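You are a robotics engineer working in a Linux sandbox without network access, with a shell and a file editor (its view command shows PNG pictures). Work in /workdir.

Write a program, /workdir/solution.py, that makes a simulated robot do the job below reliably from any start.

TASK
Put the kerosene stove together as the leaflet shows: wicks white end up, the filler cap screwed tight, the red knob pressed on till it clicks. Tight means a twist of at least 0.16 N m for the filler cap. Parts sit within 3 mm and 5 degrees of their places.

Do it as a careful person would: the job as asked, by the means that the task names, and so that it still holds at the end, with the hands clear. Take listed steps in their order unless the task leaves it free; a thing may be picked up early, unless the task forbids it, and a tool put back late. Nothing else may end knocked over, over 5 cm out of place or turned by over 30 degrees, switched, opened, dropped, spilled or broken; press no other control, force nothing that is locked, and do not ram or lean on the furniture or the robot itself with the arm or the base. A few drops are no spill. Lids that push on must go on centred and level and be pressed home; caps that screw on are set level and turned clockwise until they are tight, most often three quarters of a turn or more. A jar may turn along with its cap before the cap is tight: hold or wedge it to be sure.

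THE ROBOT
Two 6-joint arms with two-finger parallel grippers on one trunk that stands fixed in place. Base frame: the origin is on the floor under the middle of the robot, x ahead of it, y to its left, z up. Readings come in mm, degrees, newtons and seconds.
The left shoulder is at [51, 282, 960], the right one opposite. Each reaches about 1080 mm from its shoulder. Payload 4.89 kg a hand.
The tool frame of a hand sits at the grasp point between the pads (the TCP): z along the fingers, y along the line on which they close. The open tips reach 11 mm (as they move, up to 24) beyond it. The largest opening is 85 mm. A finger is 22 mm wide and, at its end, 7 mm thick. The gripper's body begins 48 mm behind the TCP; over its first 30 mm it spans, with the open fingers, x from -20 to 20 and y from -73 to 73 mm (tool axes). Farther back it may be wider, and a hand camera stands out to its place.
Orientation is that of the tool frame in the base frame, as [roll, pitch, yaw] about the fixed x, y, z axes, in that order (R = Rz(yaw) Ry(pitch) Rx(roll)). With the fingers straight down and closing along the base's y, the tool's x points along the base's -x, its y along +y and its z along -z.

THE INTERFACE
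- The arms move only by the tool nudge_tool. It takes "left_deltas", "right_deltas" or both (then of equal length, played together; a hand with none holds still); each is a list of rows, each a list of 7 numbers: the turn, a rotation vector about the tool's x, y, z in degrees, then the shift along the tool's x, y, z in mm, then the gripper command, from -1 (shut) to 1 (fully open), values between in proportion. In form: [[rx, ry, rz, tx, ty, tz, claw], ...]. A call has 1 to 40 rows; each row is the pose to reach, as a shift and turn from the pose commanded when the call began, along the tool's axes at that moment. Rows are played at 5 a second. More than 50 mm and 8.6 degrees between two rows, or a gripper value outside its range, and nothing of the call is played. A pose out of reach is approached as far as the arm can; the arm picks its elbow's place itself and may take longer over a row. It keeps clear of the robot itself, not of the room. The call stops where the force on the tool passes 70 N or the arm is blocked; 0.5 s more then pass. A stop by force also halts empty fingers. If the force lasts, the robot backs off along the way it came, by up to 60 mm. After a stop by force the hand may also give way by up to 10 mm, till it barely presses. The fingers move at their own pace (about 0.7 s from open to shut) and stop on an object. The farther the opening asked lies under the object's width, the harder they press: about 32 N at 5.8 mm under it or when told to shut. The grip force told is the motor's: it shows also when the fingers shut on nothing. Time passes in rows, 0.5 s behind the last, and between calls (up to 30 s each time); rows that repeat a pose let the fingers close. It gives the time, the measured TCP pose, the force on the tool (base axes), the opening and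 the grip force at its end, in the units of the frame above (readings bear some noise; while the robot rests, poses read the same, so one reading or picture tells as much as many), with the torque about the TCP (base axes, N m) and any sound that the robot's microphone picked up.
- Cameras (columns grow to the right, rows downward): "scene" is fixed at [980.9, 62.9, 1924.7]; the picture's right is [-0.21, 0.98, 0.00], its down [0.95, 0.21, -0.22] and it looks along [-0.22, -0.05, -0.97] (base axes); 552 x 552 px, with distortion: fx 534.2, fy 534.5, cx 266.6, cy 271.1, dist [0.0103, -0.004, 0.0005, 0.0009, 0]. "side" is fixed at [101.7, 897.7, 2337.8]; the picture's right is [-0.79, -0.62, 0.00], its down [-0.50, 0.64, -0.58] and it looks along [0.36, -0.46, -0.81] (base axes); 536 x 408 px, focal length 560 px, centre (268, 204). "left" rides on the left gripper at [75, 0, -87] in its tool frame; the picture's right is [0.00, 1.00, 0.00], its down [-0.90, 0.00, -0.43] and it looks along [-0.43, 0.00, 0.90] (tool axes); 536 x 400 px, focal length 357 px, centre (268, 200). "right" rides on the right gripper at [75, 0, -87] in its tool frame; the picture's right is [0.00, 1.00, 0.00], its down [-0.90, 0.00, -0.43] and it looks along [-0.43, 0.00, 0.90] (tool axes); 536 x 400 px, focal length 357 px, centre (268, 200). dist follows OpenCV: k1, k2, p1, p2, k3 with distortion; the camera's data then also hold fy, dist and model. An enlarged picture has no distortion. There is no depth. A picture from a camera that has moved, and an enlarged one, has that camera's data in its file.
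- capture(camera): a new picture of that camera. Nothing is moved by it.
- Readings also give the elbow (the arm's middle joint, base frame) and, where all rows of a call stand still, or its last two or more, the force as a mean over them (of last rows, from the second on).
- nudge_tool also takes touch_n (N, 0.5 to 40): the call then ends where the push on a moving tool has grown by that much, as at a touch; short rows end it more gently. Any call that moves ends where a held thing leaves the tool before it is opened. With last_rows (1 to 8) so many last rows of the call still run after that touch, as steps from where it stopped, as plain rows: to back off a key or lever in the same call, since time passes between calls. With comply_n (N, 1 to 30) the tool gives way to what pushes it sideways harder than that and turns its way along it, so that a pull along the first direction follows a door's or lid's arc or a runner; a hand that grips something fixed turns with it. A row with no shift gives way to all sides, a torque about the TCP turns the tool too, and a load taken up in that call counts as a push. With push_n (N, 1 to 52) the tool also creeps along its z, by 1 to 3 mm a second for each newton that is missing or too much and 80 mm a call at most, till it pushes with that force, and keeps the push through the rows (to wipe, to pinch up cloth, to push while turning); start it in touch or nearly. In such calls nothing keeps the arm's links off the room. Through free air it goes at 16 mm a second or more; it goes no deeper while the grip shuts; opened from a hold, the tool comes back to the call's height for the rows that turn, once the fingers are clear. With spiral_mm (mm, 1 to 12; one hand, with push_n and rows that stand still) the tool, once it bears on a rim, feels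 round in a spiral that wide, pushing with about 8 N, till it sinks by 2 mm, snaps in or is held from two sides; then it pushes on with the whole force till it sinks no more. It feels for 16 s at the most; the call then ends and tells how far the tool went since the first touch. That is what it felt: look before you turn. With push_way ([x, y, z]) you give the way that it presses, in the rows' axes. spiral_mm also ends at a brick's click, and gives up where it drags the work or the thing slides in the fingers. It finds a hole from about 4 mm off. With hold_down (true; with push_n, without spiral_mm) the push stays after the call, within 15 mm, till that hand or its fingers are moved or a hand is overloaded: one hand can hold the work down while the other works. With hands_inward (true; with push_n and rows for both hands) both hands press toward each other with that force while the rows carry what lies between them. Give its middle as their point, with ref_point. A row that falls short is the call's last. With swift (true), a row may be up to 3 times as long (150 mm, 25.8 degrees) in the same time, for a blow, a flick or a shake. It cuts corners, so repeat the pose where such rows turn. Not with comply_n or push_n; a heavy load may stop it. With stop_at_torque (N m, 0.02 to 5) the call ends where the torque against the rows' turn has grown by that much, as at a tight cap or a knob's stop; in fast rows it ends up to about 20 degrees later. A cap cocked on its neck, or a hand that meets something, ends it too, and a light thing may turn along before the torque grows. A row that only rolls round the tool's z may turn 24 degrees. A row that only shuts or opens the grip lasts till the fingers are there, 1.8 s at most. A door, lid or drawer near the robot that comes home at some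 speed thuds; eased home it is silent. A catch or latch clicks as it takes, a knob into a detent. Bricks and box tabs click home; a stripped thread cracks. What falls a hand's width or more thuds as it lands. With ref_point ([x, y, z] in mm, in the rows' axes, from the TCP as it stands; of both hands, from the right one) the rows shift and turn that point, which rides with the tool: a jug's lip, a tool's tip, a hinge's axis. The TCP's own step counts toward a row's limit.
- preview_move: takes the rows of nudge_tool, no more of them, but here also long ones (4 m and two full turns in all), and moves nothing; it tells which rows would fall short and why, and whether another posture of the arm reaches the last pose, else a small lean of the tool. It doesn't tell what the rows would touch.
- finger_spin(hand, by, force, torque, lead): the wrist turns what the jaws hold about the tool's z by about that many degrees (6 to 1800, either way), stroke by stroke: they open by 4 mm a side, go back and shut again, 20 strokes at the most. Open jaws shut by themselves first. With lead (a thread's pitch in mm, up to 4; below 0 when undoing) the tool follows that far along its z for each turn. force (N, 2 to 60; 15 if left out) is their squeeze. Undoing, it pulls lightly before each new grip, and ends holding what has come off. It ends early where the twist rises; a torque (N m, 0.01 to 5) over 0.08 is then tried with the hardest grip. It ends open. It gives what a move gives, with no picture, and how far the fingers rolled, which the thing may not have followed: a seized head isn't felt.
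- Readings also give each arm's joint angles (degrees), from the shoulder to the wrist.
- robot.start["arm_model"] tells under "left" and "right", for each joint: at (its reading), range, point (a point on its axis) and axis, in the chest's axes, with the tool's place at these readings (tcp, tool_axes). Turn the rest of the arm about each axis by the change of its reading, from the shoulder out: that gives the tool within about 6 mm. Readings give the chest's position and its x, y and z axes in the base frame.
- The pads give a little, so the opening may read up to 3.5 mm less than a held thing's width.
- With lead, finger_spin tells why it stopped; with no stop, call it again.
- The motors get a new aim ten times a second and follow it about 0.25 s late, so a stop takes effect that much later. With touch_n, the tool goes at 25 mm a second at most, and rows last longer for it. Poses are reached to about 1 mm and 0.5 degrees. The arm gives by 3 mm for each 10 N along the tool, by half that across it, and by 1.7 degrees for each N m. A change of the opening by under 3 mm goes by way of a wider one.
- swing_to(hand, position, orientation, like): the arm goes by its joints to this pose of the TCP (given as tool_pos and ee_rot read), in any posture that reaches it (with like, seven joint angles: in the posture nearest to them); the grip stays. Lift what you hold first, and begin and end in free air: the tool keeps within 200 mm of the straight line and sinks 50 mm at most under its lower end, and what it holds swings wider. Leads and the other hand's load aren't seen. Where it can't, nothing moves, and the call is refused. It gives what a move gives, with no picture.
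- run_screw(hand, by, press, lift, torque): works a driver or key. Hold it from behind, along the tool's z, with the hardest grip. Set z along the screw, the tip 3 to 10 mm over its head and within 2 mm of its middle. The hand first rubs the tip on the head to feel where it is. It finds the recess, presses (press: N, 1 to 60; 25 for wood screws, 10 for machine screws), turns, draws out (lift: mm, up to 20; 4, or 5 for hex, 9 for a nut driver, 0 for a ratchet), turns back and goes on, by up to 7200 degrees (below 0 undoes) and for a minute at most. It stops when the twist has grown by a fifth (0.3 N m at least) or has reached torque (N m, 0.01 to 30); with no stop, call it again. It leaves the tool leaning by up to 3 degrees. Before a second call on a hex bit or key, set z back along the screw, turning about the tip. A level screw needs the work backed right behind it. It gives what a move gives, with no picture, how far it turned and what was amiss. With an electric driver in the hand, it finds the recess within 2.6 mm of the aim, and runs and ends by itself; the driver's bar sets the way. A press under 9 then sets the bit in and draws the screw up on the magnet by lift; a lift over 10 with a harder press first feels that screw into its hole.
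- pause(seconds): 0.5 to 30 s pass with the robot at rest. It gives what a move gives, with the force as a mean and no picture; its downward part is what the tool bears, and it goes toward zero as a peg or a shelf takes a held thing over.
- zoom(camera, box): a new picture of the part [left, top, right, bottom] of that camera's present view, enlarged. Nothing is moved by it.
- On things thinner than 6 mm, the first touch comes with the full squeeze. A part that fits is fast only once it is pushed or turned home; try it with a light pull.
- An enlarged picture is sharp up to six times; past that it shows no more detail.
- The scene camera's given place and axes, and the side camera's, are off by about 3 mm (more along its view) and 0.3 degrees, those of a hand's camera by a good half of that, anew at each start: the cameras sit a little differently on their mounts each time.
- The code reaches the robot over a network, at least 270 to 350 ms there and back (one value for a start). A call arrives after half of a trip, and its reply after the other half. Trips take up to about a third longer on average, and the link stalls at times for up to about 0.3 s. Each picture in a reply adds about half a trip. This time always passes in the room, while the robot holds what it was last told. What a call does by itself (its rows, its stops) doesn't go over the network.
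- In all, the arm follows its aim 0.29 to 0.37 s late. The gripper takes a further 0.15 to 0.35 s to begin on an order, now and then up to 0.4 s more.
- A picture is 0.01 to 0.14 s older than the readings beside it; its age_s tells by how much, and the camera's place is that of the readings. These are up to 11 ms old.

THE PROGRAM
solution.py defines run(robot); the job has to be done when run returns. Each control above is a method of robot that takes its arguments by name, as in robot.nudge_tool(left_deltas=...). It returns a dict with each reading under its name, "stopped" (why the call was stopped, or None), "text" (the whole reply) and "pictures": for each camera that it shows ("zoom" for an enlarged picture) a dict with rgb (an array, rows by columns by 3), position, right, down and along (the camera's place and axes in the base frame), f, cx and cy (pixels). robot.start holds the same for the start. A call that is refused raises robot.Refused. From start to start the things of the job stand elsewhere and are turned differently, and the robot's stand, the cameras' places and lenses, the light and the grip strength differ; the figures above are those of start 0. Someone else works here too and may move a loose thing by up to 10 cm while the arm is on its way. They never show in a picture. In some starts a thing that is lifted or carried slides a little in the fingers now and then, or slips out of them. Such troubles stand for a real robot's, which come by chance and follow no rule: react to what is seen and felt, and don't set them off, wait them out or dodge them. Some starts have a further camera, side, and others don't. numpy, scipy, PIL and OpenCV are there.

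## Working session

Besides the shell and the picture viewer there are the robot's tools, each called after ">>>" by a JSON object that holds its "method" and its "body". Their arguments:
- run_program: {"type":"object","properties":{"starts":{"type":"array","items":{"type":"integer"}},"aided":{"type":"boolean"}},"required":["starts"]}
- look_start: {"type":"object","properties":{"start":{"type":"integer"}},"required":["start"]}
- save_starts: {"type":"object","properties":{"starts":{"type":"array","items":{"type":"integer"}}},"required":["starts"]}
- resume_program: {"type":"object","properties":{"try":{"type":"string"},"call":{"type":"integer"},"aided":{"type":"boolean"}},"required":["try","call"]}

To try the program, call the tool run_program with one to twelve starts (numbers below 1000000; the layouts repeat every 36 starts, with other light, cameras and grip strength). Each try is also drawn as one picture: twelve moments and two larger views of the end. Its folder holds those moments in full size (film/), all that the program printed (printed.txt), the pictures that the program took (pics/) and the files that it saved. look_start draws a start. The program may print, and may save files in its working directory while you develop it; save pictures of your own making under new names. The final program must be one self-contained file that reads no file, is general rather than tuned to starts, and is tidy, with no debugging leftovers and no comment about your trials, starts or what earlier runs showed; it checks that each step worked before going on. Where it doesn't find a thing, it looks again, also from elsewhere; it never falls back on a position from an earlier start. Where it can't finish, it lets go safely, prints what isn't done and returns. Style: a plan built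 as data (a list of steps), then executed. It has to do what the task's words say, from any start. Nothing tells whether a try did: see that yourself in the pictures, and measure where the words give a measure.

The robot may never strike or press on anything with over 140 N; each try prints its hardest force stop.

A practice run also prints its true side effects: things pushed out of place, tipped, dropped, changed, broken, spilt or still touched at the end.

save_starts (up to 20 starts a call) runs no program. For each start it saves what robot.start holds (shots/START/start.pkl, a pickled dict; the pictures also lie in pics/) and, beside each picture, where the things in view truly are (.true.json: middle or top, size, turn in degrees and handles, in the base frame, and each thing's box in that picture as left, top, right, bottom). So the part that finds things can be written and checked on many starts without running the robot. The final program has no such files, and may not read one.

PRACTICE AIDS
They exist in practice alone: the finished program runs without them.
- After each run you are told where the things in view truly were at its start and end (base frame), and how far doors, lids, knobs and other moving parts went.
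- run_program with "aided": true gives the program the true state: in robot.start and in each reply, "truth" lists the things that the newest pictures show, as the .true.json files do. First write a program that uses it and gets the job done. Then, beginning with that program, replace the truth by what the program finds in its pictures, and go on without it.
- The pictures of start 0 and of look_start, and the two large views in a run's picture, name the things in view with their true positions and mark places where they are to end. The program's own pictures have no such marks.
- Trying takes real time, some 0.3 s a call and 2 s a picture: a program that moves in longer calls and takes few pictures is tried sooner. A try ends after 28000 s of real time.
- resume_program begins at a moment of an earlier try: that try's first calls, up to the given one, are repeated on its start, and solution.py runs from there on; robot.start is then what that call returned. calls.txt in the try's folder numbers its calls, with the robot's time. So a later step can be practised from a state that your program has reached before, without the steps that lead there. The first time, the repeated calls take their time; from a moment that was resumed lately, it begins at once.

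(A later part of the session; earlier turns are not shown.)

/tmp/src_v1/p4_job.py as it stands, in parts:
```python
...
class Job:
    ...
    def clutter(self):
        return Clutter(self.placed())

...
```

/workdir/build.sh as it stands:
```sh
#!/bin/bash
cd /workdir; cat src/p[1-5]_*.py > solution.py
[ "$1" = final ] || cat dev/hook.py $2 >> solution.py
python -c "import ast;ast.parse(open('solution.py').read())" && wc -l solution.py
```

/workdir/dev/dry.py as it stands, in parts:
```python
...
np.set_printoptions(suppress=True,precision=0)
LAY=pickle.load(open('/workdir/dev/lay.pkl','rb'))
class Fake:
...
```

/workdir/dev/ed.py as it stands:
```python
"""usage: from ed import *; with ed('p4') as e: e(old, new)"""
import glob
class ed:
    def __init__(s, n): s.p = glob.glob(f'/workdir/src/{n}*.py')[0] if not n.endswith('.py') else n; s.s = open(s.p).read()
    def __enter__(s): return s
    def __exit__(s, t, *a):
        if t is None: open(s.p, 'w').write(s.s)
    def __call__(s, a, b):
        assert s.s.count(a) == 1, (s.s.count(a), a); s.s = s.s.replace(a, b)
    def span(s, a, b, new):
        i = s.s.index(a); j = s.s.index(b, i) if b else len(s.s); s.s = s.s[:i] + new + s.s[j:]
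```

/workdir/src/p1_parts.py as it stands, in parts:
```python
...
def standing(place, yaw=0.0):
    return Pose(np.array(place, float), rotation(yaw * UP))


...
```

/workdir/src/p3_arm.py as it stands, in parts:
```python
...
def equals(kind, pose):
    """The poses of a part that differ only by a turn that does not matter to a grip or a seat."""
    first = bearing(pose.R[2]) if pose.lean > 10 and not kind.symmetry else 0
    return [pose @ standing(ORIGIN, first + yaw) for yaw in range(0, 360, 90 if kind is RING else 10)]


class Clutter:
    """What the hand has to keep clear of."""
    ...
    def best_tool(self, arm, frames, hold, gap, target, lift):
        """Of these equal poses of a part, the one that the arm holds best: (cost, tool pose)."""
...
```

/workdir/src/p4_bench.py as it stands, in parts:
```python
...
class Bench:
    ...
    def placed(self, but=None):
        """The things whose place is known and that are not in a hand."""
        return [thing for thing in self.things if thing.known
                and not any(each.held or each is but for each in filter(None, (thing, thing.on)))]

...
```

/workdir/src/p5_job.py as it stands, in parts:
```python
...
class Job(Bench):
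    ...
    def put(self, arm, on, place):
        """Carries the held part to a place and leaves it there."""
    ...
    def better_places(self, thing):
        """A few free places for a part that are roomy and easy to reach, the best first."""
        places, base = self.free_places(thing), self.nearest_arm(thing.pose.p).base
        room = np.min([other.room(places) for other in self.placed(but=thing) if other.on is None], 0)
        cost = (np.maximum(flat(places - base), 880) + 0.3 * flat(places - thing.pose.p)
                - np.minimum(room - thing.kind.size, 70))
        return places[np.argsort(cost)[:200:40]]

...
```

```bash
cd /workdir; cat src/p3_arm.py
```

```text
# ------------------------------------------------------------------------------------- the arms

CAMERA_MOUNT = Pose(np.array([75.0, 0.0, -87.0]),
                    np.array([[0, 1, 0], [-0.9025, 0, -0.4306], [-0.4306, 0, 0.9025]]).T)
PICTURE = np.array([536.0, 400.0])
FOCAL = 357.4
FELL_SHORT = 'it fell short of its aim'


def tool_axes(heading, tilt=0.0):
    """Fingers down but leaning towards the heading, the camera on the side they lean away from."""
    return rotation(heading * UP) @ rotation([0, -tilt, 0]) @ np.diag([-1.0, 1.0, -1.0])


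def heading_of(tool):
    return wrap(bearing(tool.R[:, 1]) - 90)


def between(start, goal, share):
    """A tool pose on the way from one to another; the wrist never takes the way round the back."""
    turn = heading_of(goal) - heading_of(start)
    straight = start.towards(Pose(goal.p, rotation(-turn * UP) @ goal.R), share)
    return Pose(straight.p, rotation(share * turn * UP) @ straight.R)


def strides(start, goal, step):
    """How many rows it takes from one tool pose to another, at so many mm a row."""
    return max(np.linalg.norm(goal.p - start.p) / step, np.linalg.norm(rotation_vector(start.R.T @ goal.R)) / 7.5)


def zoom_box(pixels, size, limit):
    """The part of a picture to enlarge so that it shows these pixels; None if that gains little."""
    low, high = np.clip([pixels.min(0) - 10, pixels.max(0) + 10], 0, size)
    zoom = min(limit, (size / np.maximum(high - low, 1)).min())
    corner = np.clip((low + high - size / zoom) / 2, 0, size - size / zoom)
    return [int(v) for v in (*corner, *(corner + size / zoom))] if zoom > 1.2 else None


def photograph(robot, camera, box=None):
    if box:
        return robot.zoom(camera=camera, box=box)['pictures']['zoom']
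    return robot.capture(camera=camera)['pictures'][camera]


def tip_reach(gap):
    """How far the finger tips stand out beyond the tool's grasp point."""
    return float(np.interp(gap, [30, 56, 85], [24, 20, 11]))


def hand_bodies(gap):
    """The hand as convex bodies in its own frame: two pads, two links, the palm, then the rest."""
    half, tip = gap / 2, tip_reach(gap)
    pad = [(half, tip), (half + 7, tip), (half + 7, tip - 6), (half + 14, tip - 13),
           (half + 14, tip - 39), (half, tip - 39)]
    link = [(half + 3, tip - 39), (half + 14, tip - 36), (half + 30, tip - 46),
            (max(63, half + 31), -68), (35, -80), (8, -60)]

    def box(y, low, high):
        return [(-y, low), (y, low), (y, high), (-y, high)]

    sections = [(np.multiply(shape, (side, 1)), (-width, width))
                for shape, width in ((pad, 11), (link, 19)) for side in (1, -1)]
    sections += [(box(30, -80, -48), (-20, 20)), (box(38, -300, -78), (-38, 38)),
                 (box(16, -120, -80), (66, 101)), (box(12, -126, -100), (38, 66)),
                 (box(20, -124, -82), (-54, -28))]
    return [np.array([[(x, y, z) for y, z in shape] for x in xs], float) for shape, xs in sections]


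@lru_cache(maxsize=None)
def hand_points(gap):
    """Points on the hand's surface: those of the pads, and all the others."""
    clouds = []
    for near, far in hand_bodies(gap):
        rim = np.vstack([np.linspace(a, b, int(np.linalg.norm(b - a) / 9) + 1, False)
                         for a, b in zip(near, np.roll(near, 1, 0))])
        depth = far[0] - near[0]
        clouds.append(np.vstack([rim + share * depth for share in np.linspace(0, 1, 4)]))
    return np.vstack(clouds[:2]), np.vstack(clouds[2:])


class Arm:
    """One arm: where it is, where it was told to be, and what it holds."""

    def __init__(self, robot, name):
        self.robot, self.name, self.side = robot, name, 1 if name == 'left' else -1
        self.base, self.side_room = np.array([60.0, 420.0 * self.side, 960.0]), SIDE_ROOM
        self.read(robot.start)
        self.aim, self.gap = self.pose, min(self.opening, 85.0)
        self.biases, self.bias = [], np.zeros(3)
        self.mount_error, self.calibrated = Pose(ORIGIN), False
        self.load, self.reply = None, None

    def read(self, reply):
        angles = reply[f'{self.name}_ee_rot']
        self.pose = Pose(np.array(reply[f'{self.name}_tool_pos'], float),
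                         Rotation.from_euler('xyz', angles, degrees=True).as_matrix())
        self.force = np.array(reply[f'{self.name}_force'], float)
        self.opening = float(reply[f'{self.name}_finger_gap'])
        return reply

    def wrist(self, tool):
        """For a tool pose: the heading of the arm's plane, and where the two wrist joints lie."""
        outer = tool([0, 0, -242])
        offset = np.degrees(np.arcsin(min(134 / flat(outer - self.base), 1)))
        heading = bearing(outer - self.base) + self.side * offset
        return heading, outer - 100 * unit(np.cross(tool.R[:, 2], polar(1.0, heading + 90))), outer

    def spare(self, tool):
        """How much of its reach the arm has left with that tool pose."""
        heading, inner, _ = self.wrist(tool)
        return 817 - np.hypot((inner - self.base) @ polar(1.0, heading), inner[2] - self.base[2])

    def twist(self, tool):
        """How far the last joint is turned from its middle with that tool pose."""
        heading, inner, outer = self.wrist(tool)
        joint = np.degrees(np.arccos(np.clip(unit(inner - outer) @ tool.R[:, 0], -1, 1)))
        return max(joint, abs(heading_of(tool) - heading))

    def wrist_points(self, tool):
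        """Points on the underside of the wrist."""
        heading, inner, outer = self.wrist(tool)
        underside = np.vstack([circle(15, -55)[::5], circle(50, -30)[::4]])
        joints = (outer, *(inner + polar(out * self.side, heading + 90) for out in (0, 75, 150)))
        return np.vstack([joint + underside for joint in joints])

    def overhang(self, tool):
        """How far hand and wrist stand out beyond the room to their side with that tool pose."""
        points = np.vstack([tool(hand_points(85)[1][::7]), self.wrist_points(tool)])
        return (self.side * points[:, 1]).max() - self.side_room

    def drawn_in(self, tool):
        return tool.shifted([0, -self.side * max(self.overhang(tool), 0), 0])

    def raised(self, tool, level):
        """The tool pose lifted to that level, or as near to it as the arm reaches."""
        lifts = np.linspace(max(level - tool.p[2], 0), 0, 16)
        return tool.shifted(next((z for z in lifts if self.spare(tool.shifted(z * UP)) > 5), 0) * UP)

    def move(self, *poses, gap=None, step=35.0, rest=1, **guards):
        """Goes through the poses in straight lines. Tells why it stopped early, if it did."""
        self.gap = self.gap if gap is None else gap
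        path, setbacks = [self.aim], 0
        for pose in poses:
            start = path[-1]
            count = int(np.ceil(strides(start, pose, step)))
            path += [start.towards(pose, (k + 1) / count) for k in range(count)]
        path = path[1:] + [path[-1]] * max(rest, len(path) == 1)
        while path:
            stopped = self.play(path[:40], guards)
            if not stopped:
                path = path[40:]
            elif setbacks < 2 and ('left the tool' in stopped or stopped == FELL_SHORT):
                # Word of a slip may come a call late, and a hand that fell short may yet get there.
                path, setbacks = path[np.argmin([strides(self.aim, pose, step) for pose in path]):], setbacks + 1
            else:
                return stopped
        return None

    def play(self, path, guards):
        steps = [self.aim.inverse() @ pose for pose in path]
        rows = [[*map(float, rotation_vector(step.R)), *map(float, step.p), self.gap / 42.5 - 1]
                for step in steps]
        self.reply = self.read(self.robot.nudge_tool(**{f'{self.name}_deltas': rows}, **guards))
        travelled, stopped = np.linalg.norm(path[-1].p - self.aim.p), self.reply['stopped']
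        if not stopped and 'push_n' not in guards and flat(self.pose.p - path[-1].p) > 8:
            stopped, self.aim = FELL_SHORT, self.pose
        elif stopped and list(guards) == ['touch_n'] and 'left the tool' not in stopped:
            way = path[-1].p - self.aim.p
            share = np.clip((self.pose.p - self.aim.p) @ way / max(way @ way, 1e-6), 0, 1)
            self.aim = self.aim.towards(path[-1], share)
        elif stopped or 'push_n' in guards:
            self.aim = self.pose
        elif travelled > 20 and np.linalg.norm(self.force) < 1.8:
            self.aim = path[-1].towards(self.pose, 0.3)
        else:
            self.aim = path[-1]
        if self.load and self.opening < 0.5 * self.load.kind.grip.width:
            thing = self.release()
            thing.lost = True
            raise Trouble(f'the {thing.kind.name} slipped out of the fingers')
        return stopped

    def release(self):
        """Notes that the load is no longer in the hand."""
        thing, self.load = self.load, None
        thing.note(thing.pose, None)
        return thing

    def go(self, *poses, **options):
        """Moves where nothing is expected to be in the way."""
        stopped = self.move(*poses, **options)
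        if stopped:
            raise Trouble(f'the {self.name} hand was stopped on its way: {stopped}')

    def rise(self, by, **options):
        return self.move(self.aim.shifted(by * UP), **options)

    def spin(self, by, **options):
        """Turns what is held along a thread. Tells how far, and whether the torque asked for was reached."""
        lead = 1.5 if by > 0 else -1.5
        self.reply = self.read(self.robot.finger_spin(hand=self.name, by=by, force=20, lead=lead, **options))
        self.aim, self.gap = self.pose, self.opening
        rolled = re.search(r'rolled: (-?[\d.]+)', self.reply['text'])
        return float(rolled[1]) if rolled else by, 'torque asked' in self.reply['text']

    def hears(self, *sounds):
        return any(sound in self.reply['text'] for sound in sounds)

    def correct(self, target):
        """Moves by as much as the tool is off the target, whatever its load makes it sag."""
        turn = target.R @ self.pose.R.T
        self.go(Pose(self.aim.p + target.p - self.pose.p, turn @ self.aim.R), step=8)

    def look(self, points=None):
        """A picture from the hand's camera, enlarged to these points if any are given."""
        box = None
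        if points is not None:
            local = (self.pose @ CAMERA_MOUNT).inverse()(points)
            box = zoom_box(PICTURE / 2 + FOCAL * local[:, :2] / np.maximum(local[:, 2:], 30), PICTURE, 4)
        view = View(photograph(self.robot, self.name, box), self)
        if not self.calibrated:
            self.biases.append(view.told.p - self.pose(CAMERA_MOUNT.p))
            self.bias = np.mean(self.biases, 0)
        self.pose = view.told.shifted(-self.bias) @ CAMERA_MOUNT.inverse()
        view.hide(self.bodies()[:5])
        return view

    def bodies(self):
        return [self.pose(body.reshape(-1, 3)) for body in hand_bodies(self.opening)]

    def viewpoint(self, point, distance, offset, tilt):
        """The tool pose that faces the camera to a point, as nearly from that side and lean as it can."""
        options = []
        for turn in range(-80, 81, 5):
            for lean in range(tilt, 51, 5):
                axes = tool_axes(bearing(point - self.base) + turn, lean)
                tool = Pose(point - axes @ CAMERA_MOUNT([0, 0, distance]), axes)
                lack = max(15 - self.spare(tool), 0) + max(self.overhang(tool), 0)
                options.append((10 * lack + abs(turn - offset) + 1.2 * (lean - tilt), tool))
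        return min(options, key=lambda option: option[0])[1]

    def parking(self):
        return Pose(np.array([400.0, 330.0 * self.side, 1040.0]), tool_axes(0))


# ------------------------------------------------------------------------------ planning a grasp

def holds(thing, tilts):
    """Tool poses, in the part's frame, that hold it. A part that is upside down is held by its foot."""
    kind, grip = thing.kind, thing.kind.grip
    end = kind.reversed(Pose(ORIGIN)) if thing.pose.lean > 135 else Pose(ORIGIN)
    for tilt in tilts:
        sine, cosine = np.sin(np.radians(abs(tilt))), np.cos(np.radians(tilt))
        ahead, height = grip.ahead, max(grip.tips, grip.floor + 1 + 11 * sine)
        if grip.aside:
            # A wall is pinched only so deep that the links behind the pads pass over its rim.
            depth = min(kind.height - height, 42 * cosine - 20 * sine - 3)
            if depth < 3:
                continue
            ahead, height = (depth + 11 * sine) * sine / cosine / 2, kind.height - depth
        elif lies(thing.pose):
            # The corners of the pads stay above what it lies on.
            ahead = min(8, 0.8 * kind.radius - 11 * cosine)
        elif height > grip.tips:
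            # A low part is gripped near the lower corner of the pads.
            ahead = max(ahead, 11 * sine * cosine)
        axes = tool_axes(0, tilt)
        for aside in {grip.aside, -grip.aside}:
            tips = np.array([ahead if tilt >= 0 else -ahead, aside, height])
            yield tilt, end @ Pose(tips - tip_reach(grip.width) * axes[:, 2], axes)


def lies(pose):
    return pose.lean > 70


def way_off(pose, tool):
    """The direction in which the fingers come off a part in that pose."""
    axis = pose.R[:, 2] if pose.R[:, 2] @ tool.R[:, 2] < 0.3 else -pose.R[:, 2]
    return unit(UP + axis) if axis[2] < 0.94 else UP


def equals(kind, pose):
    """The poses of a part that differ only by a turn that does not matter to a grip or a seat."""
    first = bearing(pose.R[2]) if pose.lean > 10 and not kind.symmetry else 0
    return [pose @ standing(ORIGIN, first + yaw) for yaw in range(0, 360, 90 if kind is RING else 10)]


class Clutter:
    """What the hand has to keep clear of."""

    def __init__(self, things):
        self.solids = [(thing, thing.pose, solid, solid.summit(thing.pose))
                       for thing in things for solid in thing.kind.solids]

    def crowding(self, arm, tool, gap, target):
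        """A cost for all that the hand comes near to. Only the pads may be at the target or graze a thing."""
        pads, others = (tool(points) for points in hand_points(gap))
        others = np.vstack([others, arm.wrist_points(tool)])
        rooms = [(3 * (others[:, 2].min() - TABLE), 0), (-arm.overhang(tool), 0)]
        for thing, pose, solid, top in self.solids:
            for points, least in [(others, 0), (pads, -4)][:1 if thing is target else 2]:
                points = points[points[:, 2] < top + 4]
                if len(points):
                    rooms.append((solid.clearance(pose.inverse()(points)).min(), least))
        rooms, least = np.array(rooms).T
        return (1.5 * np.maximum(10 - rooms, 0) + 40 * (rooms < 1) + 200 * (rooms < least)).sum()

    def headroom(self, points, margin):
        """How far these points have to rise to pass over everything within the margin."""
        needs = [TABLE + 12 - points[:, 2].min()]
        for _, pose, solid, top in self.solids:
            low = points[points[:, 2] < top + 150]
            over = low[solid.beside(low, pose) < margin]
            if len(over):
                needs.append(top + 14 - over[:, 2].min())
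        return max(needs)

    def best_tool(self, arm, frames, hold, gap, target, lift):
        """Of these equal poses of a part, the one that the arm holds best: (cost, tool pose)."""
        options = []
        for tool in (frame @ hold for frame in frames):
            if tool.lean > 118 and abs(heading_of(tool)) < 165:
                spare = min(arm.spare(tool.shifted(by)) for by in (ORIGIN, lift * UP, -40 * tool.R[:, 2]))
                twist = arm.twist(tool)
                if spare > 3 and twist < 150:
                    strain = 0.08 * twist + 0.3 * max(twist - 60, 0) + 0.4 * max(25 - spare, 0)
                    options.append((strain + 300 * max(abs(tool.R[2, 1]) - 0.09, 0), tool))
        best = (np.inf, None)
        for cost, tool in sorted(options, key=lambda option: option[0]):
            if cost < best[0]:
                best = min(best, (cost + self.crowding(arm, tool, gap, target), tool), key=lambda o: o[0])
        return best
```

```bash
cd /workdir; cat src/p4_bench.py
```

```text
# ------------------------------------------------------------------------- knowing what is where

class Bench:
    """The arms and the things on the table: getting about among them, and seeing where they are."""
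    LOOSE = (TANK, SHIELD, RING, WICK_BLOCK, POST_BLOCK, KNOB, CAP, SPREADER, OUTER, INNER)
    STORES = {WICK_BLOCK: (WICK, WICK_STORE), POST_BLOCK: (POST, POST_STORE)}

    def __init__(self, robot):
        self.robot = robot
        self.arms = [Arm(robot, 'left'), Arm(robot, 'right')]
        self.whole_scene = View(robot.start['pictures']['scene'])
        self.edge, self.scene_error, self.doubted = None, np.zeros(3), set()
        self.things = [Thing(kind) for kind in self.LOOSE]
        self.tank = self.things[0]
        for block in self.things[:]:
            kind, places = self.STORES.get(block.kind, (None, []))
            self.things += [Thing(kind, standing(place), block) for place in places]

    def other(self, arm):
        return self.arms[arm is self.arms[0]]

    def nearest_arm(self, point):
        return min(self.arms, key=lambda arm: flat(point - arm.base))

    def placed(self, but=None):
        """The things whose place is known and that are not in a hand."""
        return [thing for thing in self.things if thing.known
                and not any(each.held or each is but for each in filter(None, (thing, thing.on)))]

    def fitted(self):
        return {thing.kind for thing in self.things if thing.on is self.tank}

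    def seat_pose(self, seat):
        return self.tank.pose @ standing(seat.place)

    # -- getting about

    def travel(self, arm, goal, gap=None):
        """Goes up and across until it is over the goal, high over all that stands near the way."""
        other, start, gap = self.other(arm), arm.aim, gap or arm.gap
        count = 2 + int(max(strides(start, goal, 30), abs(heading_of(goal) - heading_of(start)) / 7))
        way = [start, *(arm.drawn_in(between(start, goal, share)) for share in np.linspace(0, 1, count)[1:])]
        hand = line(ORIGIN, -240 * UP, 3)
        room = cdist(np.vstack([pose(hand) for pose in way[count // 2:]])[:, :2], other.pose(hand)[:, :2]).min()
        if not other.load and (room < 175 or arm.side * (goal.p[1] - other.pose.p[1]) < 100):
            self.park(other)
        points = np.vstack(hand_points(round(arm.opening if arm.load else max(gap, arm.gap))))
        if arm.load:
            points = np.vstack([points, arm.load.place(arm.load.kind.points())])
        clutter = Clutter(self.placed())
        level = max(pose.p[2] + clutter.headroom(pose(points), 120) for pose in way)
        if any(thing.lost for thing in self.things):
            level = max(level, TABLE + 280)
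        way = [arm.raised(pose, level) for pose in way]
        if any(clutter.headroom(pose(points), 6) > 11 for pose in way[2:-2]):
            raise Trouble(f'the {arm.name} hand does not reach high enough')
        if way[0].p[2] > start.p[2] + 2:
            arm.go(way[0], step=30, rest=0)
        arm.go(*way[1:], gap=gap, step=32 if arm.load else 48)

    def descend(self, arm, goal):
        """Comes down slowly, ready to stop at a touch."""
        if np.linalg.norm(goal.p - arm.aim.p) > 1:
            arm.go(goal, step=5, touch_n=4)

    def park(self, arm):
        if flat(arm.aim.p - arm.parking().p) > 20:
            self.travel(arm, arm.parking())

    def clear_hands(self):
        for arm in self.arms:
            self.park(arm)

    def watch(self, arm):
        """Takes the idle hand to where its camera sees the stove from the side, clear of the other."""
        other = self.other(arm)
        busy = np.vstack([other.pose(np.vstack(hand_points(round(other.opening)))), other.wrist_points(other.pose)])
        busy = np.vstack([busy + z * UP for z in (0, -60, -120)])
        for distance in range(450, 800, 50):
            axes = tool_axes(-60 * arm.side, 33)
            goal = Pose(self.tank.pose.p + 150 * UP - axes @ CAMERA_MOUNT([0, 0, distance]), axes)
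            if cdist(busy, goal(hand_points(85)[0])).min() > 50:
                break
        if np.linalg.norm(arm.aim.p - goal.p) > 25:
            self.travel(arm, goal, gap=85)
        self.confirm(self.tank, [self.look(arm, self.tank.points())])

    # -- taking pictures

    def look(self, arm, points=None):
        view = arm.look(points)
        view.hide(self.other(arm).bodies())
        return view

    def look_down(self, points, offset=0, tilt=-15):
        """A picture of these points, taken from high up by the nearer hand."""
        middle = points.mean(0)
        arm = self.nearest_arm(middle)
        self.travel(arm, arm.viewpoint(middle, 380, offset, tilt), gap=85)
        return self.look(arm, points)

    def look_from_afar(self, points=None):
        """A picture from the fixed camera, enlarged to these points if any are given."""
        self.clear_hands()
        box = None if points is None else zoom_box(self.whole_scene.project(points), self.whole_scene.size, 6)
        view = View(photograph(self.robot, 'scene', box))
        view.told = view.told.shifted(-self.scene_error)
        return view

    # -- measuring

    def match(self, thing, views):
        others = [other for other in self.things
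                  if other.known and other is not thing and flat(other.pose.p - thing.pose.p) < 400]
        return Match(thing.kind, views, others)

    def measure(self, thing, views, needed=0.45):
        """Notes where exactly a thing is. Tells whether it was seen."""
        match, pose = self.match(thing, views), thing.pose
        if thing.held:
            pose = match.fit_free(pose, thing.on.pose([0, 0, 15]))
        elif thing.on is self.tank:
            pose = match.fit_free(pose, pose.p)
        elif thing.on:
            pose = match.fit_stored(pose)
        elif thing.stands:
            pose = match.best(*(match.fit_standing(on_table(pose), reach) for reach in (1.5, 12)))
            if thing is self.tank and not views[0].arm and INNER not in self.fitted():
                pose = match.fit_turn(pose)
            if views[0].arm and match.hollow_foot(thing.kind.reversed(pose)) > 0.15:
                pose = thing.kind.reversed(pose)
        elif len(views) == 1:
            pose = match.fit_across(pose)
        else:
            return self.make_out(thing, pose, views)
        seen = match.support(pose) > needed
        if seen:
            thing.note(pose, thing.on)
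        return seen

    def make_out(self, thing, pose, views):
        """Notes how a thing lies, near that pose and either way round. Tells whether it was seen."""
        kind = thing.kind
        match = Match(kind, views, [other for other in self.placed(but=thing) if flat(other.pose.p - pose.p) < 400])
        fits = [match.right_way_round(pose)]
        while len(fits) < 4 and match.support(fits[-1]) < 0.75:
            fits.append(match.right_way_round(match.roam(fits[-1:])))
        pose = max(fits, key=match.likelihood)
        sunk = pose(kind.points())[:, 2].min() < TABLE - 4
        covered = match.extent(pose) < 0.55 * Match(kind, views).extent(pose)
        if sunk or covered or match.support(pose) < 0.6 or (kind is WICK and match.brass_end(pose) < 0.3):
            return False
        thing.on, thing.place, thing.lost = None, pose, False
        return True

    def confirm(self, thing, views):
        if not self.measure(thing, views):
            thing.lost = not thing.held
            raise Trouble(f'the {thing.kind.name} is not where it was expected')

    def check_neighbours(self, target, view):
        """Makes sure that nothing near the target has been moved, as far as the picture shows."""
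        for thing in self.placed(but=target.on or target):
            if thing.stands and thing not in self.doubted and thing.room(target.pose.p) < 220:
                match = self.match(thing, [view])
                if match.extent(thing.pose) > 30 and match.support(match.fit_standing(thing.pose, 9)) < 0.35:
                    self.doubted.add(thing)
                    raise Trouble(f'the {thing.kind.name} seems to have been moved')

    def calibrate(self, arm):
        """Finds how the hand's camera sits on its mount, from several views of the tank."""
        first, matches, poses = not any(each.calibrated for each in self.arms), [], []
        self.park(self.other(arm))
        for height, *stand in ((100, 300, 0, 0), (100, 215, -50, 0), (100, 195, 0, 25), (100, 215, 50, 0),
                               (150, 450, -60 * arm.side - bearing(self.tank.pose.p - arm.base), 33)):
            self.travel(arm, arm.viewpoint(self.tank.pose.p + height * UP, *stand), gap=85)
            match = self.match(self.tank, [self.look(arm, self.tank.pose(circle(124, 100)))])
            guess, reach = (on_table(poses[0]), 12) if poses else (self.tank.pose, 27)
            # Until the camera is calibrated, the table may seem higher or lower than it is.
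            pose = match.best(*(match.fit_standing(guess.shifted(z * UP), reach) for z in (0, -4, 4, -8, 8)))
            poses.append(match.refine(pose, (3, 3, 3, 0.5, 0.5, 2), pose.p + 100 * UP))
            matches.append(match)
            if match.support(poses[-1]) < 0.5:
                self.tank.lost = True
                raise Trouble('the tank is not where it was expected')
        start, amounts = on_table(poses[0]), np.zeros(9)

        def apply(x):
            arm.mount_error = Pose(3 * x[:3], rotation(0.3 * x[3:6]))
            return moved(start, np.array([*(10 * x[6:8]), 0, 0, 0, 2 * x[8]]), start.p)

        for reach in (1.0, 0.8, 0.6):
            sightings = [seen for match, pose in zip(matches, poses) for seen in match.sightings(pose, reach)]
            amounts = least_squares(lambda x: np.append(Match.misses(apply(x), sightings), 0.7 * x),
                                    amounts, loss='soft_l1' if reach == 1 else 'cauchy', f_scale=0.4).x
            poses = [apply(amounts)] * len(matches)
        if min(match.support(poses[0]) for match in matches) < 0.6:
            arm.mount_error = Pose(ORIGIN)
            raise Trouble('the views of the tank do not agree')
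        arm.calibrated = True
        if first:
            self.scene_error = self.tank.pose.p - poses[0].p
            for thing in self.placed():
                if thing.on is None:
                    thing.place = thing.place.shifted(-self.scene_error)
        self.tank.place = poses[0]

    def calibrate_cameras(self):
        for arm in self.arms:
            if not arm.calibrated:
                self.calibrate(arm)

    # -- finding

    def is_at(self, thing, on, place, look):
        """Tells whether the views that look gives show a thing at that place, and notes it if so."""
        before = thing.on, thing.place
        thing.on, thing.place, thing.lost = on, place, False
        if not self.measure(thing, look(thing.points()), needed=0.55):
            thing.on, thing.place, thing.lost = *before, True
        return not thing.lost

    def survey(self):
        """Checks in the fixed camera all that should stand on the table, and seeks what is missing."""
        def look(points):
            return [self.look_from_afar(np.vstack([points - 15, points + 15]))]

        survey = Survey(self.look_from_afar())
        self.edge = survey.edge
        loose = [thing for thing in self.things if thing.kind in self.LOOSE and (thing.lost or thing.stands)]
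        for thing in loose:
            if not thing.lost:
                self.is_at(thing, None, thing.place, look)
        for thing in loose:
            others = [other for other in self.placed() if other.on is None]
            for pose in survey.guesses(thing.kind, others) if thing.lost else ():
                if self.is_at(thing, None, self.as_before(thing, pose), look):
                    break
        for thing in self.things:
            if thing.lost:
                self.seek(thing)
            for arm in self.arms:
                arm.side_room = max(arm.side_room, arm.side * thing.middle[1] + WALL_GAP)

    def as_before(self, thing, pose):
        """A pose found from afar, turned as the thing was before where its looks do not tell."""
        if thing.place is None:
            return pose
        if thing is self.tank:
            return standing(pose.p, thing.place.yaw)
        if thing.kind.symmetry == 180 and abs(wrap(pose.yaw - thing.place.yaw)) > 90:
            return pose @ standing(ORIGIN, 180)
        return pose

    def close_views(self, points):
        stands = ((0, -15), (-45, 10), (45, 10)) if all(arm.calibrated for arm in self.arms) else ((0, -15),)
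        return [self.look_down(np.vstack([points - 25, points + 25]), *stand) for stand in stands]

    def seek(self, thing):
        """Finds a lost thing: where it came from, on its seat, or else however and wherever it lies."""
        def unaware(points):
            thing.lost = True
            views = self.close_views(points)
            thing.lost = False
            return views

        near = thing.pose.p if thing.place else np.array([self.edge + 250, 0, TABLE])
        places = [thing.source] if thing.source else []
        if thing.place and (thing.on or thing.stands):
            places.append((thing.on, thing.place))
        if thing.seat and flat(self.seat_pose(thing.seat).p - near) < 60:
            places.append((self.tank, standing(thing.seat.place)))
        if any(self.is_at(thing, on, place, unaware) for on, place in places):
            return
        tiles = [np.array([x, y, TABLE])
                 for x in np.arange(self.edge + 55, 1200, TILE) for y in np.arange(-600, 601, TILE)]
        tiles.sort(key=lambda tile: flat(tile - near))
        rounds = [(self.look_from_afar, tiles[:9]), (self.look_down, tiles[:9]), (self.look_from_afar, tiles[9:25]),
                  (self.look_from_afar, tiles[25:]), (self.look_down, tiles[9:25])]
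        for look, some in rounds:
            leads = sorted((self.lead(thing, look, tile) for tile in some), key=lambda lead: -lead[0])
            if any(score > 0.3 and self.follow(thing, pose, eye) for score, pose, eye in leads[:3]):
                return
        raise Missing(f'the {thing.kind.name} is not found')

    def lead(self, thing, look, tile):
        """What looks most like a thing in this tile of the table: its score, its pose and the eye."""
        kind, reach = thing.kind, TILE / 2 + thing.kind.size
        view = look(tile + np.vstack([circle(1.3 * reach, z) for z in (0, 90)]))
        match, eye, step = Match(kind, [view]), view.camera.p, np.clip(np.degrees(4 / kind.size), 3, 15)
        alike = [other for other in self.placed() if abs(other.kind.radius - kind.radius) < 2.5]
        best = (0.0, None, eye)
        for place in (tile, tile + 75 * UP):
            motions = lattice(x=(TILE / 2 + 4, 2), y=(TILE / 2 + 4, 2))
            for other in alike:
                motions = motions[~other.covers(eye, eye + 1.5 * (place + motions[:, :3] - eye), 3)]
            poses = [standing(place, yaw) for yaw in np.arange(0, kind.symmetry or 1, step)]
            if not kind.symmetry:
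                poses += [kind.lying(place, heading) for heading in np.arange(0, 180, step)]
            pose = match.search(poses, motions, place, 1.2)
            best = max(best, (match.merit(pose, 1.2), pose, eye), key=lambda lead: lead[0])
        return best

    def follow(self, thing, pose, eye):
        """Tells whether a lead, which may be off along the ray from its eye, is the thing itself."""
        kind, middle = thing.kind, pose(thing.kind.middle)
        ray = (middle - eye) / (middle - eye)[2]
        poses = [pose.shifted(z * ray) for z in np.arange(0, 130, 15.0) + TABLE - pose(kind.points())[:, 2].min()]
        views = self.close_views(np.vstack([each(kind.points()) for each in (poses[0], poses[-1])]))
        pitches = (0, -20, 20, -40, 40, -60, 60) if lies(pose) else (0,)
        poses = [kind.turned(each, rotation(pitch * pose.R[:, 1])) for each in poses for pitch in pitches]
        return self.make_out(thing, Match(kind, views).roam(poses), views)
```

```bash
cd /workdir; sed -n 1,260p src/p5_job.py
```

```text
# -------------------------------------------------------------------------------------- the job

@dataclass(frozen=True, eq=False)
class Seat:
    """Where a part belongs on the tank."""
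    kind: Kind
    place: np.ndarray           # of its foot, in the tank's frame
    entry: float                # how much higher its foot meets the seat's edge
    fasten: Callable            # brings it home from there, and tells whether it got there


class Job(Bench):
    TRIES = 12

    def attempt(self, step):
        """Does a step; after each trouble it looks at the table anew and goes on from there."""
        self.doubted.clear()
        for tries in range(self.TRIES):
            try:
                if tries:
                    self.empty_hands()
                    self.survey()
                    self.bring_tank()
                step.action(self, *step.arguments)
                return True
            except (Trouble, Missing, self.robot.Refused) as trouble:
                print(f'{step.title}: {trouble}')
                if isinstance(trouble, Missing):
                    break
        return False

    def empty_hands(self):
        """Puts what is held back where it came from, or else on a free place."""
        for arm in self.arms:
            if arm.load is self.tank:
                self.set_down(arm)
            elif arm.load:
                try:
                    self.put(arm, *arm.load.source)
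                except Trouble:
                    if arm.load:
                        self.lay_down(arm)

    def give_up(self):
        for action in (self.empty_hands, self.clear_hands):
            try:
                action()
            except (Trouble, self.robot.Refused) as trouble:
                print(f'letting go: {trouble}')

    # -- taking things up and putting them down

    def plan_grasp(self, thing, goal, tilts, lift, arms=None):
        """The arm, tool pose and tilt that suit both a thing's place and its goal, or None."""
        kind, grip, best = thing.kind, thing.kind.grip, (np.inf, None)
        clutter, at_goal = Clutter(self.placed()), Clutter(self.placed(but=thing))
        for arm in arms or self.arms:
            for tilt, hold in holds(thing, tilts):
                cost, frames = 0.3 * abs(tilt) + 0.02 * flat(thing.pose.p - arm.base), equals(kind, thing.pose)
                if cost > best[0]:
                    break
                if kind is TANK:
                    carry = goal @ thing.pose.inverse()
                    frames = [frame for frame in frames
                              if clutter.best_tool(arm, [carry @ frame], hold, grip.release, thing, lift)[1]]
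                else:
                    above = max(thing.pose.p[2] + lift - goal.p[2], 0)
                    cost += at_goal.best_tool(arm, equals(kind, goal), hold, grip.release, thing, above)[0]
                more, tool = clutter.best_tool(arm, frames, hold, grip.approach, thing, min(lift, 130))
                if cost + more < best[0]:
                    best = cost + more, (arm, tool, tilt)
        return best[1] if best[0] < 130 else None

    def grasp(self, thing, goal, tilts, lift):
        """Looks at a thing from above and from close by, then grips it. Gives the arm that holds it."""
        kind, grip = thing.kind, thing.kind.grip
        if thing.astray:
            self.confirm(thing, self.close_views(thing.points()))
        plan = self.plan_grasp(thing, goal, tilts, lift)
        if plan is None:
            raise Trouble(f'there is no way to grip the {kind.name}')
        (arm, tool, tilt), axis = plan, thing.pose.R[:, 2]
        if not arm.calibrated:
            self.calibrate(arm)
        hover = (max(kind.height - grip.tips, 0) + 22) * way_off(thing.pose, tool)
        self.travel(arm, tool.shifted(hover), gap=grip.approach)
        for _ in range(2):
            low = arm.aim.p[2] < tool.p[2] + hover[2] + 10
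            view = self.look(arm)
            for each in filter(None, (thing.on, thing)) if low else [thing.on or thing]:
                if self.match(each, [view]).extent(each.pose) > 20 or (low and each is thing):
                    self.confirm(each, [view])
            if thing.pose.R[:, 2] @ axis < 0:
                raise Trouble(f'the {kind.name} is upside down')
            self.check_neighbours(thing, view)
            tool = (self.plan_grasp(thing, goal, [tilt], lift, [arm]) or plan)[1]
            if abs(heading_of(tool) - heading_of(arm.aim)) > 12 or flat(tool.p + hover - arm.aim.p) > 15:
                self.travel(arm, tool.shifted(hover))
            self.descend(arm, tool.shifted(hover))
            if low:
                break
        stopped = arm.move(tool.shifted(hover - 12 * unit(hover)), tool, step=5, touch_n=4)
        if stopped and np.linalg.norm(arm.pose.p - tool.p) > 4:
            arm.go(tool.shifted(hover), step=12)
            raise Trouble(f'the fingers met something above the {kind.name}')
        if kind in RODS and lies(thing.pose) and (stopped or arm.rise(-6, step=1, rest=0, touch_n=2)):
            arm.rise(arm.force[2] / 3)
        seen = arm.pose.inverse() @ thing.pose
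        arm.move(gap=0, rest=2)
        if not -2 < arm.opening - grip.width < 3 + 0.05 * abs(tilt):
            arm.move(gap=grip.approach, rest=2)
            arm.go(tool.shifted(hover), step=12)
            raise Trouble(f'the fingers did not close on the {kind.name}')
        pinch = (tool.inverse() @ thing.pose).p[1]
        arm.load, thing.source = thing, (thing.on, thing.place)
        thing.on, thing.place = arm, Pose(np.array([seen.p[0], pinch, seen.p[2]]), seen.R)
        return arm

    def draw_out(self, arm):
        """Lifts what was just gripped clear of the hole that it may stand in."""
        if arm.rise(32, step=6, rest=0, touch_n=12):
            thing = arm.load
            arm.rise(arm.force[2] * 0.4)
            self.let_go(arm, *thing.source)
            raise Trouble(f'the {thing.kind.name} is stuck')

    def tool_for(self, arm, pose, lift):
        """The best tool pose that has the held part in that pose."""
        thing = arm.load
        tool = Clutter(self.placed()).best_tool(arm, equals(thing.kind, pose), thing.place.inverse(),
                                                thing.kind.grip.release, thing, lift)[1]
        if tool is None:
            raise Trouble(f'the place for the {thing.kind.name} is out of reach')
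        return tool

    def height_over(self, arm, pose):
        return arm.load.pose.p[2] - pose.p[2]

    def lower(self, arm, pose, force=3.0):
        """Down until the held part bears on something. Tells how high over that pose it is then."""
        if not arm.rise(-self.height_over(arm, pose) - 9, step=1.5, rest=0, touch_n=force):
            raise Trouble(f'the {arm.load.kind.name} meets nothing to stand on')
        return self.height_over(arm, pose)

    def enter(self, arm, pose, rest=2.5):
        """Lowers the held part into or onto its fit, feeling round for it if it stands on the rim."""
        if any(self.lower(arm, pose, 4) < rest for _ in range(2)):
            return True
        arm.move(rest=3, push_n=8, spiral_mm=4, push_way=[float(v) for v in arm.aim.R.T @ -UP])
        return self.lower(arm, pose, 4) < 9

    def let_go(self, arm, on, place):
        """Opens the fingers and draws them off the thing, which is now at that place."""
        thing = arm.release()
        thing.on, thing.place, grip = on, place, thing.kind.grip
        arm.move(gap=grip.release, rest=2)
        arm.go(arm.aim.shifted((thing.kind.height - grip.tips + 25) * way_off(thing.pose, arm.aim)), step=12)

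    def set_down(self, arm):
        """Sets the held thing on the table under it, just as it hangs in the hand."""
        thing = arm.load
        arm.rise(TABLE - thing.points()[:, 2].min() - 12, step=3, rest=0, touch_n=3)
        self.let_go(arm, None, on_table(thing.pose) if thing.pose.lean < 10 else thing.pose)

    def lay_down(self, arm):
        """Leaves the held thing on a free place within easy reach, to be looked for there."""
        thing = arm.load
        foot = np.array([*thing.middle[:2], thing.points()[:, 2].min() - 25])
        tools = [arm.aim.shifted(place - foot) for place in self.free_places(thing)[::3]]
        tool = max(tools, key=lambda tool: min(arm.spare(tool), 50) - 0.1 * flat(tool.p - arm.aim.p))
        self.travel(arm, tool)
        self.descend(arm, tool)
        self.set_down(arm)
        thing.lost = True

    def put(self, arm, on, place):
        """Carries the held part to a place and leaves it there."""
        thing, pose = arm.load, on.pose @ place if on else place
        tool = self.tool_for(arm, pose, 10).shifted(28 * UP)
        goal = tool @ thing.place
        self.travel(arm, tool)
        if thing.kind.size > 20:
            self.measure(thing, [self.look(arm, thing.points())], needed=0.7)
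        self.descend(arm, goal @ thing.place.inverse())
        if on and thing.kind in RODS:
            self.enter(arm, pose)
        else:
            self.lower(arm, pose)
        self.let_go(arm, on, place)

    def free_places(self, thing):
        """The places for a thing that leave room for the fingers; if it stands, those it can be slid to."""
        radius, start = thing.kind.size, on_table(thing.pose).p
        places = start + lattice(x=(200, 8), y=(200, 8))[:, :3] * (1 if thing.stands else 2)
        free = places[:, 0] > min(self.edge + radius + 8, start[0] - 1 if thing.stands else np.inf)
        free &= np.abs(places[:, 1]) < max(abs(start[1]) + 1, 480 - radius)
        ways = start + np.linspace(0, 1, 12)[:, None, None] * (places - start)
        for other in self.placed(but=thing):
            if other.on is None and thing.stands:
                now = other.room(start) - 1
                free &= other.room(places) > min(radius + 32, now)
                free &= (other.room(ways) > min(radius + 12, now)).all(0)
            elif other.on is None:
                free &= other.room(places) > radius + 20
        return places[free]

    def better_places(self, thing):
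        """A few free places for a part that are roomy and easy to reach, the best first."""
        places, base = self.free_places(thing), self.nearest_arm(thing.pose.p).base
        room = np.min([other.room(places) for other in self.placed(but=thing) if other.on is None], 0)
        cost = (np.maximum(flat(places - base), 880) + 0.3 * flat(places - thing.pose.p)
                - np.minimum(room - thing.kind.size, 70))
        return places[np.argsort(cost)[:200:40]]

    def rearrange(self, thing):
        """Takes a part that is too far, too crowded or lies too awkwardly for its grip to a better place."""
        kind = thing.kind
        for place in self.better_places(thing):
            goals = [standing(place, thing.pose.yaw)] if kind not in RODS or thing.stands else []
            if not thing.stands and not kind.symmetry:
                goals += [kind.lying(place, heading) for heading in (150, -150, 120, -120, 90, -90)]
            for goal in goals:
                lift = 10 if thing.stands else 60
                if self.plan_grasp(thing, goal, ALL_TILTS, lift):
                    arm = self.grasp(thing, goal, ALL_TILTS, lift)
                    arm.go(arm.aim.shifted(10 * UP), step=6, rest=0)
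                    self.put(arm, None, goal)
                    return
        if kind not in (OUTER, SHIELD) or not thing.stands:
            raise Trouble(f'there is no way to grip the {kind.name}')
        self.haul(thing)

    def haul(self, thing):
        """Fetches a far tube by its near wall. The hand leans across it, so it swings up as the fingers shut."""
        kind, arm, gap = thing.kind, self.nearest_arm(thing.pose.p), 56
        clutter, options = Clutter(self.placed()), []
        for _, pinch in holds(thing, [0]):
            rim, side = np.array([0, pinch.p[1], kind.height]), np.sign(pinch.p[1])
            for lean, turn in product((25, 35, 45, 52), range(-40, 41, 10)):
                frame = standing(thing.pose.p, bearing(thing.pose.p - arm.base) + 90 * side + turn)
                tool = frame @ moved(pinch, np.array([0, 0, 0, -side * lean, 0, 0]), rim)
                if arm.spare(tool.shifted(40 * UP)) > 3:
                    options.append((lean + clutter.crowding(arm, tool, gap, thing), tool, pinch))
        cost, tool, pinch = min(options, key=lambda option: option[0], default=(np.inf, None, None))
        if cost > 130:
            raise Trouble(f'the {kind.name} is out of reach')
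        self.travel(arm, tool.shifted(40 * UP), gap=gap)
        planned = thing.pose.p
        self.confirm(thing, [self.look(arm)])
        self.descend(arm, tool.shifted(thing.pose.p - planned))
        arm.move(gap=0, rest=2)
        arm.load, thing.on, thing.place = thing, arm, pinch.inverse()
        thing.source = None, standing(self.better_places(thing)[0])
        self.put(arm, *thing.source)

    def bring_tank(self):
        """Moves and turns the tank, if need be, so that both hands reach it well."""
        def strain(places):
```

```bash
cd /workdir; sed -n 261,490p src/p5_job.py
```

```text
            return sum(np.maximum(flat(places - arm.base) - 865, 0) ** 2 for arm in self.arms) ** 0.5

        def neck_reach(pose):
            return min(flat(pose(NECK) - arm.base) for arm in self.arms)

        if not any(arm.calibrated for arm in self.arms):
            self.calibrate(self.nearest_arm(self.tank.pose.p))
        for slides in range(0 if WICK in self.fitted() else 10):
            pose, places = self.tank.pose, self.free_places(self.tank)
            distances = flat(places - pose.p)
            cost = strain(places) + 0.1 * distances
            place = places[cost.argmin()]
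            if strain(pose.p) - strain(place) < 20 or strain(pose.p) < 35:
                place = pose.p
            turn = next((turn for turn in sorted(range(-170, 180, 10), key=abs) if CAP in self.fitted()
                         or neck_reach(standing(place, pose.yaw + turn)) < 880 + 2 * slides), 0)
            if turn == 0 and place is pose.p:
                return
            if turn and flat(place - pose.p) < 30:
                # The fingers can turn it only while it slides.
                place = places[(cost + 10 * np.maximum(50 - distances, 0)).argmin()]
            goals = [standing(place, pose.yaw + np.clip(turn, -most, most)) for most in (40, 20, 0)]
            self.slide_tank(next((goal for goal in goals if self.plan_grasp(self.tank, goal, TANK.grip.tilts, 10)),
                                 goals[-1]))

    def slide_tank(self, goal):
        """Slides the tank to another place, taking some of its weight off the table. It may lag in its turn."""
        arm = self.grasp(self.tank, goal, TANK.grip.tilts, 10)
        end, turn = goal @ self.tank.pose.inverse() @ arm.aim, wrap(goal.yaw - self.tank.pose.yaw)
        arm.go(arm.aim.shifted(5.5 * UP), step=3)
        arm.go(end.shifted(5.5 * UP), step=8, rest=2)
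        arm.go(end, step=3)
        self.let_go(arm, None, goal)
        view = self.look(arm)
        lags = np.arange(min(-turn, 0) - 8, max(-turn, 0) + 9, 8)
        self.tank.place = self.match(self.tank, [view]).fit_standing(goal, 12, lags)
        self.confirm(self.tank, [view])

    # -- fitting a part

    def hover_heights(self, seat):
        """The heights over its seat at which a held part is lined up."""
        if seat.kind in (OUTER, SHIELD):
            inside = self.seat_pose(seat)(np.vstack([circle(r, 0) for r in (1, 25, seat.kind.radius - 5)]))
            return [Clutter(self.placed()).headroom(inside, 2), seat.entry + 9]
        return [seat.entry + 12]

    def pick(self, seat):
        """Takes up a part for this seat. Gives the arm that holds it."""
        kind, goal = seat.kind, self.seat_pose(seat)
        free = [thing for thing in self.things if thing.kind is kind and thing.seat in (None, seat)]
        # One that fell on the tank is in the way; any other is easier to grip when the rest are gone.
        stock = [thing for thing in free if self.tank.room(thing.middle) < 0] or free
        stock.sort(key=lambda thing: (thing.on is None, thing.pose.p[0] + 0.3 * abs(thing.pose.p[1])))
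        level = goal.p[2] + max(self.hover_heights(seat)[0], 50)
        for _ in range(4):
            for thing in stock:
                if self.plan_grasp(thing, goal, kind.grip.tilts, level - thing.pose.p[2]):
                    arm = self.grasp(thing, goal, kind.grip.tilts, level - thing.pose.p[2])
                    for each in free:
                        each.seat = seat if each is thing else None
                    self.draw_out(arm)
                    return arm
            self.rearrange(stock[0])
        raise Trouble(f'there is no way to grip the {kind.name}')

    def both_views(self, arm, thing):
        """Pictures of a part and its seat from the working hand and from the side, agreeing on the tank."""
        seat = thing.seat
        points = np.vstack([thing.points(), self.seat_pose(seat)(circle(32, seat.entry))])
        own, side = (self.match(self.tank, [self.look(each, points)]) for each in (arm, self.other(arm)))
        tank = own.refine(self.tank.pose, (1, 1, 0, 0, 0, 0.2), self.tank.pose.p, (1.5, 0.8))
        if own.support(tank) > 0.5:
            self.tank.place = tank
        elif own.extent(tank) > 60:
            self.confirm(self.tank, own.views + side.views)
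        seen = side.refine(self.tank.pose, (1, 1, 0.5, 0, 0, 0), self.tank.pose.p, (1.5, 0.8))
        if side.support(seen) > 0.5:
            side.views[0].told = side.views[0].told.shifted(self.tank.pose.p - seen.p)
        return own.views + side.views

    def tool_over(self, arm, height):
        """The tool pose near the present one that has the held part upright and that high over its seat."""
        thing = arm.load
        frames, hold = equals(thing.kind, self.seat_pose(thing.seat)), thing.place.inverse()
        if thing.kind.symmetry:
            tool = min((frame @ hold for frame in frames), key=lambda tool: -np.trace(tool.R.T @ arm.pose.R))
        else:
            tool = standing(frames[0].p, thing.pose.yaw) @ hold
        return tool.shifted(height * UP)

    def align(self, arm, height):
        """Brings the held part, as the cameras see it, straight over its seat."""
        thing, seat = arm.load, arm.load.seat

        def askew():
            part, goal = thing.pose, self.seat_pose(seat)
            twist = abs(wrap(4 * (part.yaw - goal.yaw))) / 2 if seat.kind.symmetry else 0
            return max(flat(part.p - goal.p), 0.6 * part.lean, twist)

        for _ in range(4):
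            self.confirm(thing, self.both_views(arm, thing))
            error = askew()
            for _ in range(3):
                if askew() > (0.55 if height < seat.entry + 20 else 1.5):
                    arm.correct(self.tool_over(arm, height))
            if error < 3:
                return
        raise Trouble(f'the {thing.kind.name} does not stay still in the hand')

    def rest_on(self, arm, pose):
        return any(self.lower(arm, pose, force) < 2 for force in (3, 2))

    def click_on(self, arm, pose):
        """Presses the knob down its spindle until it snaps. If no snap is heard, a light pull tells."""
        self.lower(arm, pose)
        for _ in range(12):
            if arm.hears('snap', 'click'):
                return True
            if arm.force[2] > 15:
                break
            arm.rise(-2.5, step=2.5, rest=1)
        for _ in range(24):
            if self.height_over(arm, pose) > 1.5:
                break
            if arm.force[2] < -3.5:
                return True
            arm.rise(1.0, step=1.0, rest=2)
        return False

    def screw_on(self, arm, pose):
        """Sets the cap on its neck and turns it until it is tight. A cap that binds early is undone."""
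        if not self.enter(arm, pose, 9):
            return False
        turned, tight = 0.0, False
        while not tight and turned < 2800:
            rolled, tight = arm.spin(720, torque=0.25)
            turned += rolled if tight else 720
        if tight and turned >= 270:
            return True
        if tight:
            arm.spin(-turned - 120)
        arm.move(gap=0, rest=2)
        return False

    def mount(self, arm):
        """Carries the held part to its seat, brings it home there and lets it go."""
        seat = arm.load.seat
        heights = self.hover_heights(seat)
        self.travel(arm, self.tool_for(arm, self.seat_pose(seat), heights[0]).shifted(heights[0] * UP))
        self.watch(self.other(arm))
        for height in heights:
            self.descend(arm, self.tool_over(arm, height))
            self.align(arm, height)
        for _ in range(4):
            if seat.fasten(self, arm, self.seat_pose(seat)):
                self.let_go(arm, self.tank, standing(seat.place))
                return
            arm.rise(heights[-1] - self.height_over(arm, self.seat_pose(seat)), step=4)
            self.align(arm, heights[-1])
        raise Trouble(f'the {seat.kind.name} does not go onto its seat')

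    def sits(self, arm, thing):
        """Whether a part is seen to sit in its place."""
        if not self.measure(thing, self.both_views(arm, thing)):
            return False
        off = np.linalg.norm(thing.place(thing.kind.middle) - thing.kind.middle - thing.seat.place)
        return off < 3 and np.radians(thing.pose.lean) * thing.kind.size < 2.5

    def fit(self, seat):
        """Takes a part, sets it on its seat, and checks that it sits there."""
        for thing in self.things:
            if thing.seat is seat and flat(thing.pose.p - self.seat_pose(seat).p) < 5 and thing.pose.lean < 10:
                arm = self.nearest_arm(thing.pose.p)
                thing.note(thing.pose, self.tank)
                self.travel(arm, arm.viewpoint(thing.pose.p, 170 + seat.kind.height, 0, 10), gap=85)
                self.watch(self.other(arm))
                if self.sits(arm, thing):
                    return
        arm = self.pick(seat)
        thing = arm.load
        self.mount(arm)
        if not self.sits(arm, thing):
            raise Trouble(f'the {seat.kind.name} does not sit right')


@dataclass(frozen=True)
class Step:
    title: str
    action: Callable
    arguments: tuple = ()


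def fitting(title, *seat):
    return Step(title, Job.fit, (Seat(*seat),))


PLAN = [
    Step('find the parts', Job.survey),
    Step('bring the tank within reach', Job.bring_tank),
    Step('calibrate the hand cameras', Job.calibrate_cameras),
    fitting('press the red knob on', KNOB, SPINDLE + 81.2 * UP, 12.3, Job.click_on),
    fitting('screw the filler cap on', CAP, NECK + 79.0 * UP, 10.3, Job.screw_on),
    Step('bring the tank within reach', Job.bring_tank),
    *(fitting(f'put wick {k + 1} in', WICK, hole + 85 * UP, 15.3, Job.enter) for k, hole in enumerate(WICK_HOLES)),
    fitting('set the inner chimney on', INNER, 100.3 * UP, 7.7, Job.rest_on),
    fitting('set the flame spreader on', SPREADER, 167.3 * UP, 8.0, Job.rest_on),
    fitting('set the outer chimney on', OUTER, 85.0 * UP, 15.3, Job.rest_on),
    fitting('set the heat shield on', SHIELD, 75.3 * UP, 10.0, Job.rest_on),
    *(fitting(f'put post {k + 1} in', POST, socket + 75.3 * UP, 30.0, Job.enter) for k, socket in enumerate(SOCKETS)),
    fitting('lay the pan support on', RING, 211.0 * UP, 10.0, Job.rest_on),
    Step('take the hands away', Job.clear_hands),
]


def run(robot):
    job = Job(robot)
    for index, step in enumerate(PLAN):
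        if not job.attempt(step):
            job.give_up()
            print('Not done: ' + '; '.join(rest.title for rest in PLAN[index:]))
            return
    print('The stove is put together.')
```

```bash
cd /workdir; python - <<'E'
import sys; sys.path.insert(0,'/workdir/dev')
from ed import *
with ed('p5') as e:
    e("""        thing.source = None, standing(self.better_places(thing)[0])
        self.put(arm, *thing.source)
""","""        clutter, goals = Clutter(self.placed()), [standing(place) for place in self.better_places(thing)]
        costs = [clutter.best_tool(arm, equals(kind, goal), pinch, gap, thing, 10)[0] for goal in goals]
        thing.source = None, goals[np.argmin(np.floor_divide(np.minimum(costs, 1000), 100))]
        self.put(arm, *thing.source)
""")
E
grep -n "def haul" -A28 src/p5_job.py | tail -8; ./build.sh dev; du -sh /workdir; df -h /workdir | tail -1; ls
```

```text
256-        costs = [clutter.best_tool(arm, equals(kind, goal), pinch, gap, thing, 10)[0] for goal in goals]
257-        thing.source = None, goals[np.argmin(np.floor_divide(np.minimum(costs, 1000), 100))]
258-        self.put(arm, *thing.source)
259-
260-    def bring_tank(self):
261-        """Moves and turns the tank, if need be, so that both hands reach it well."""
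262-        def strain(places):
263-            return sum(np.maximum(flat(places - arm.base) - 865, 0) ** 2 for arm in self.arms) ** 0.5
2005 solution.py
6.1G	/workdir
/dev/vda        252G  7.5G   74G  10% /
build.sh
dev
mont.py
old
pics
runs
shots
show_truth.py
solution.py
src
start0
```

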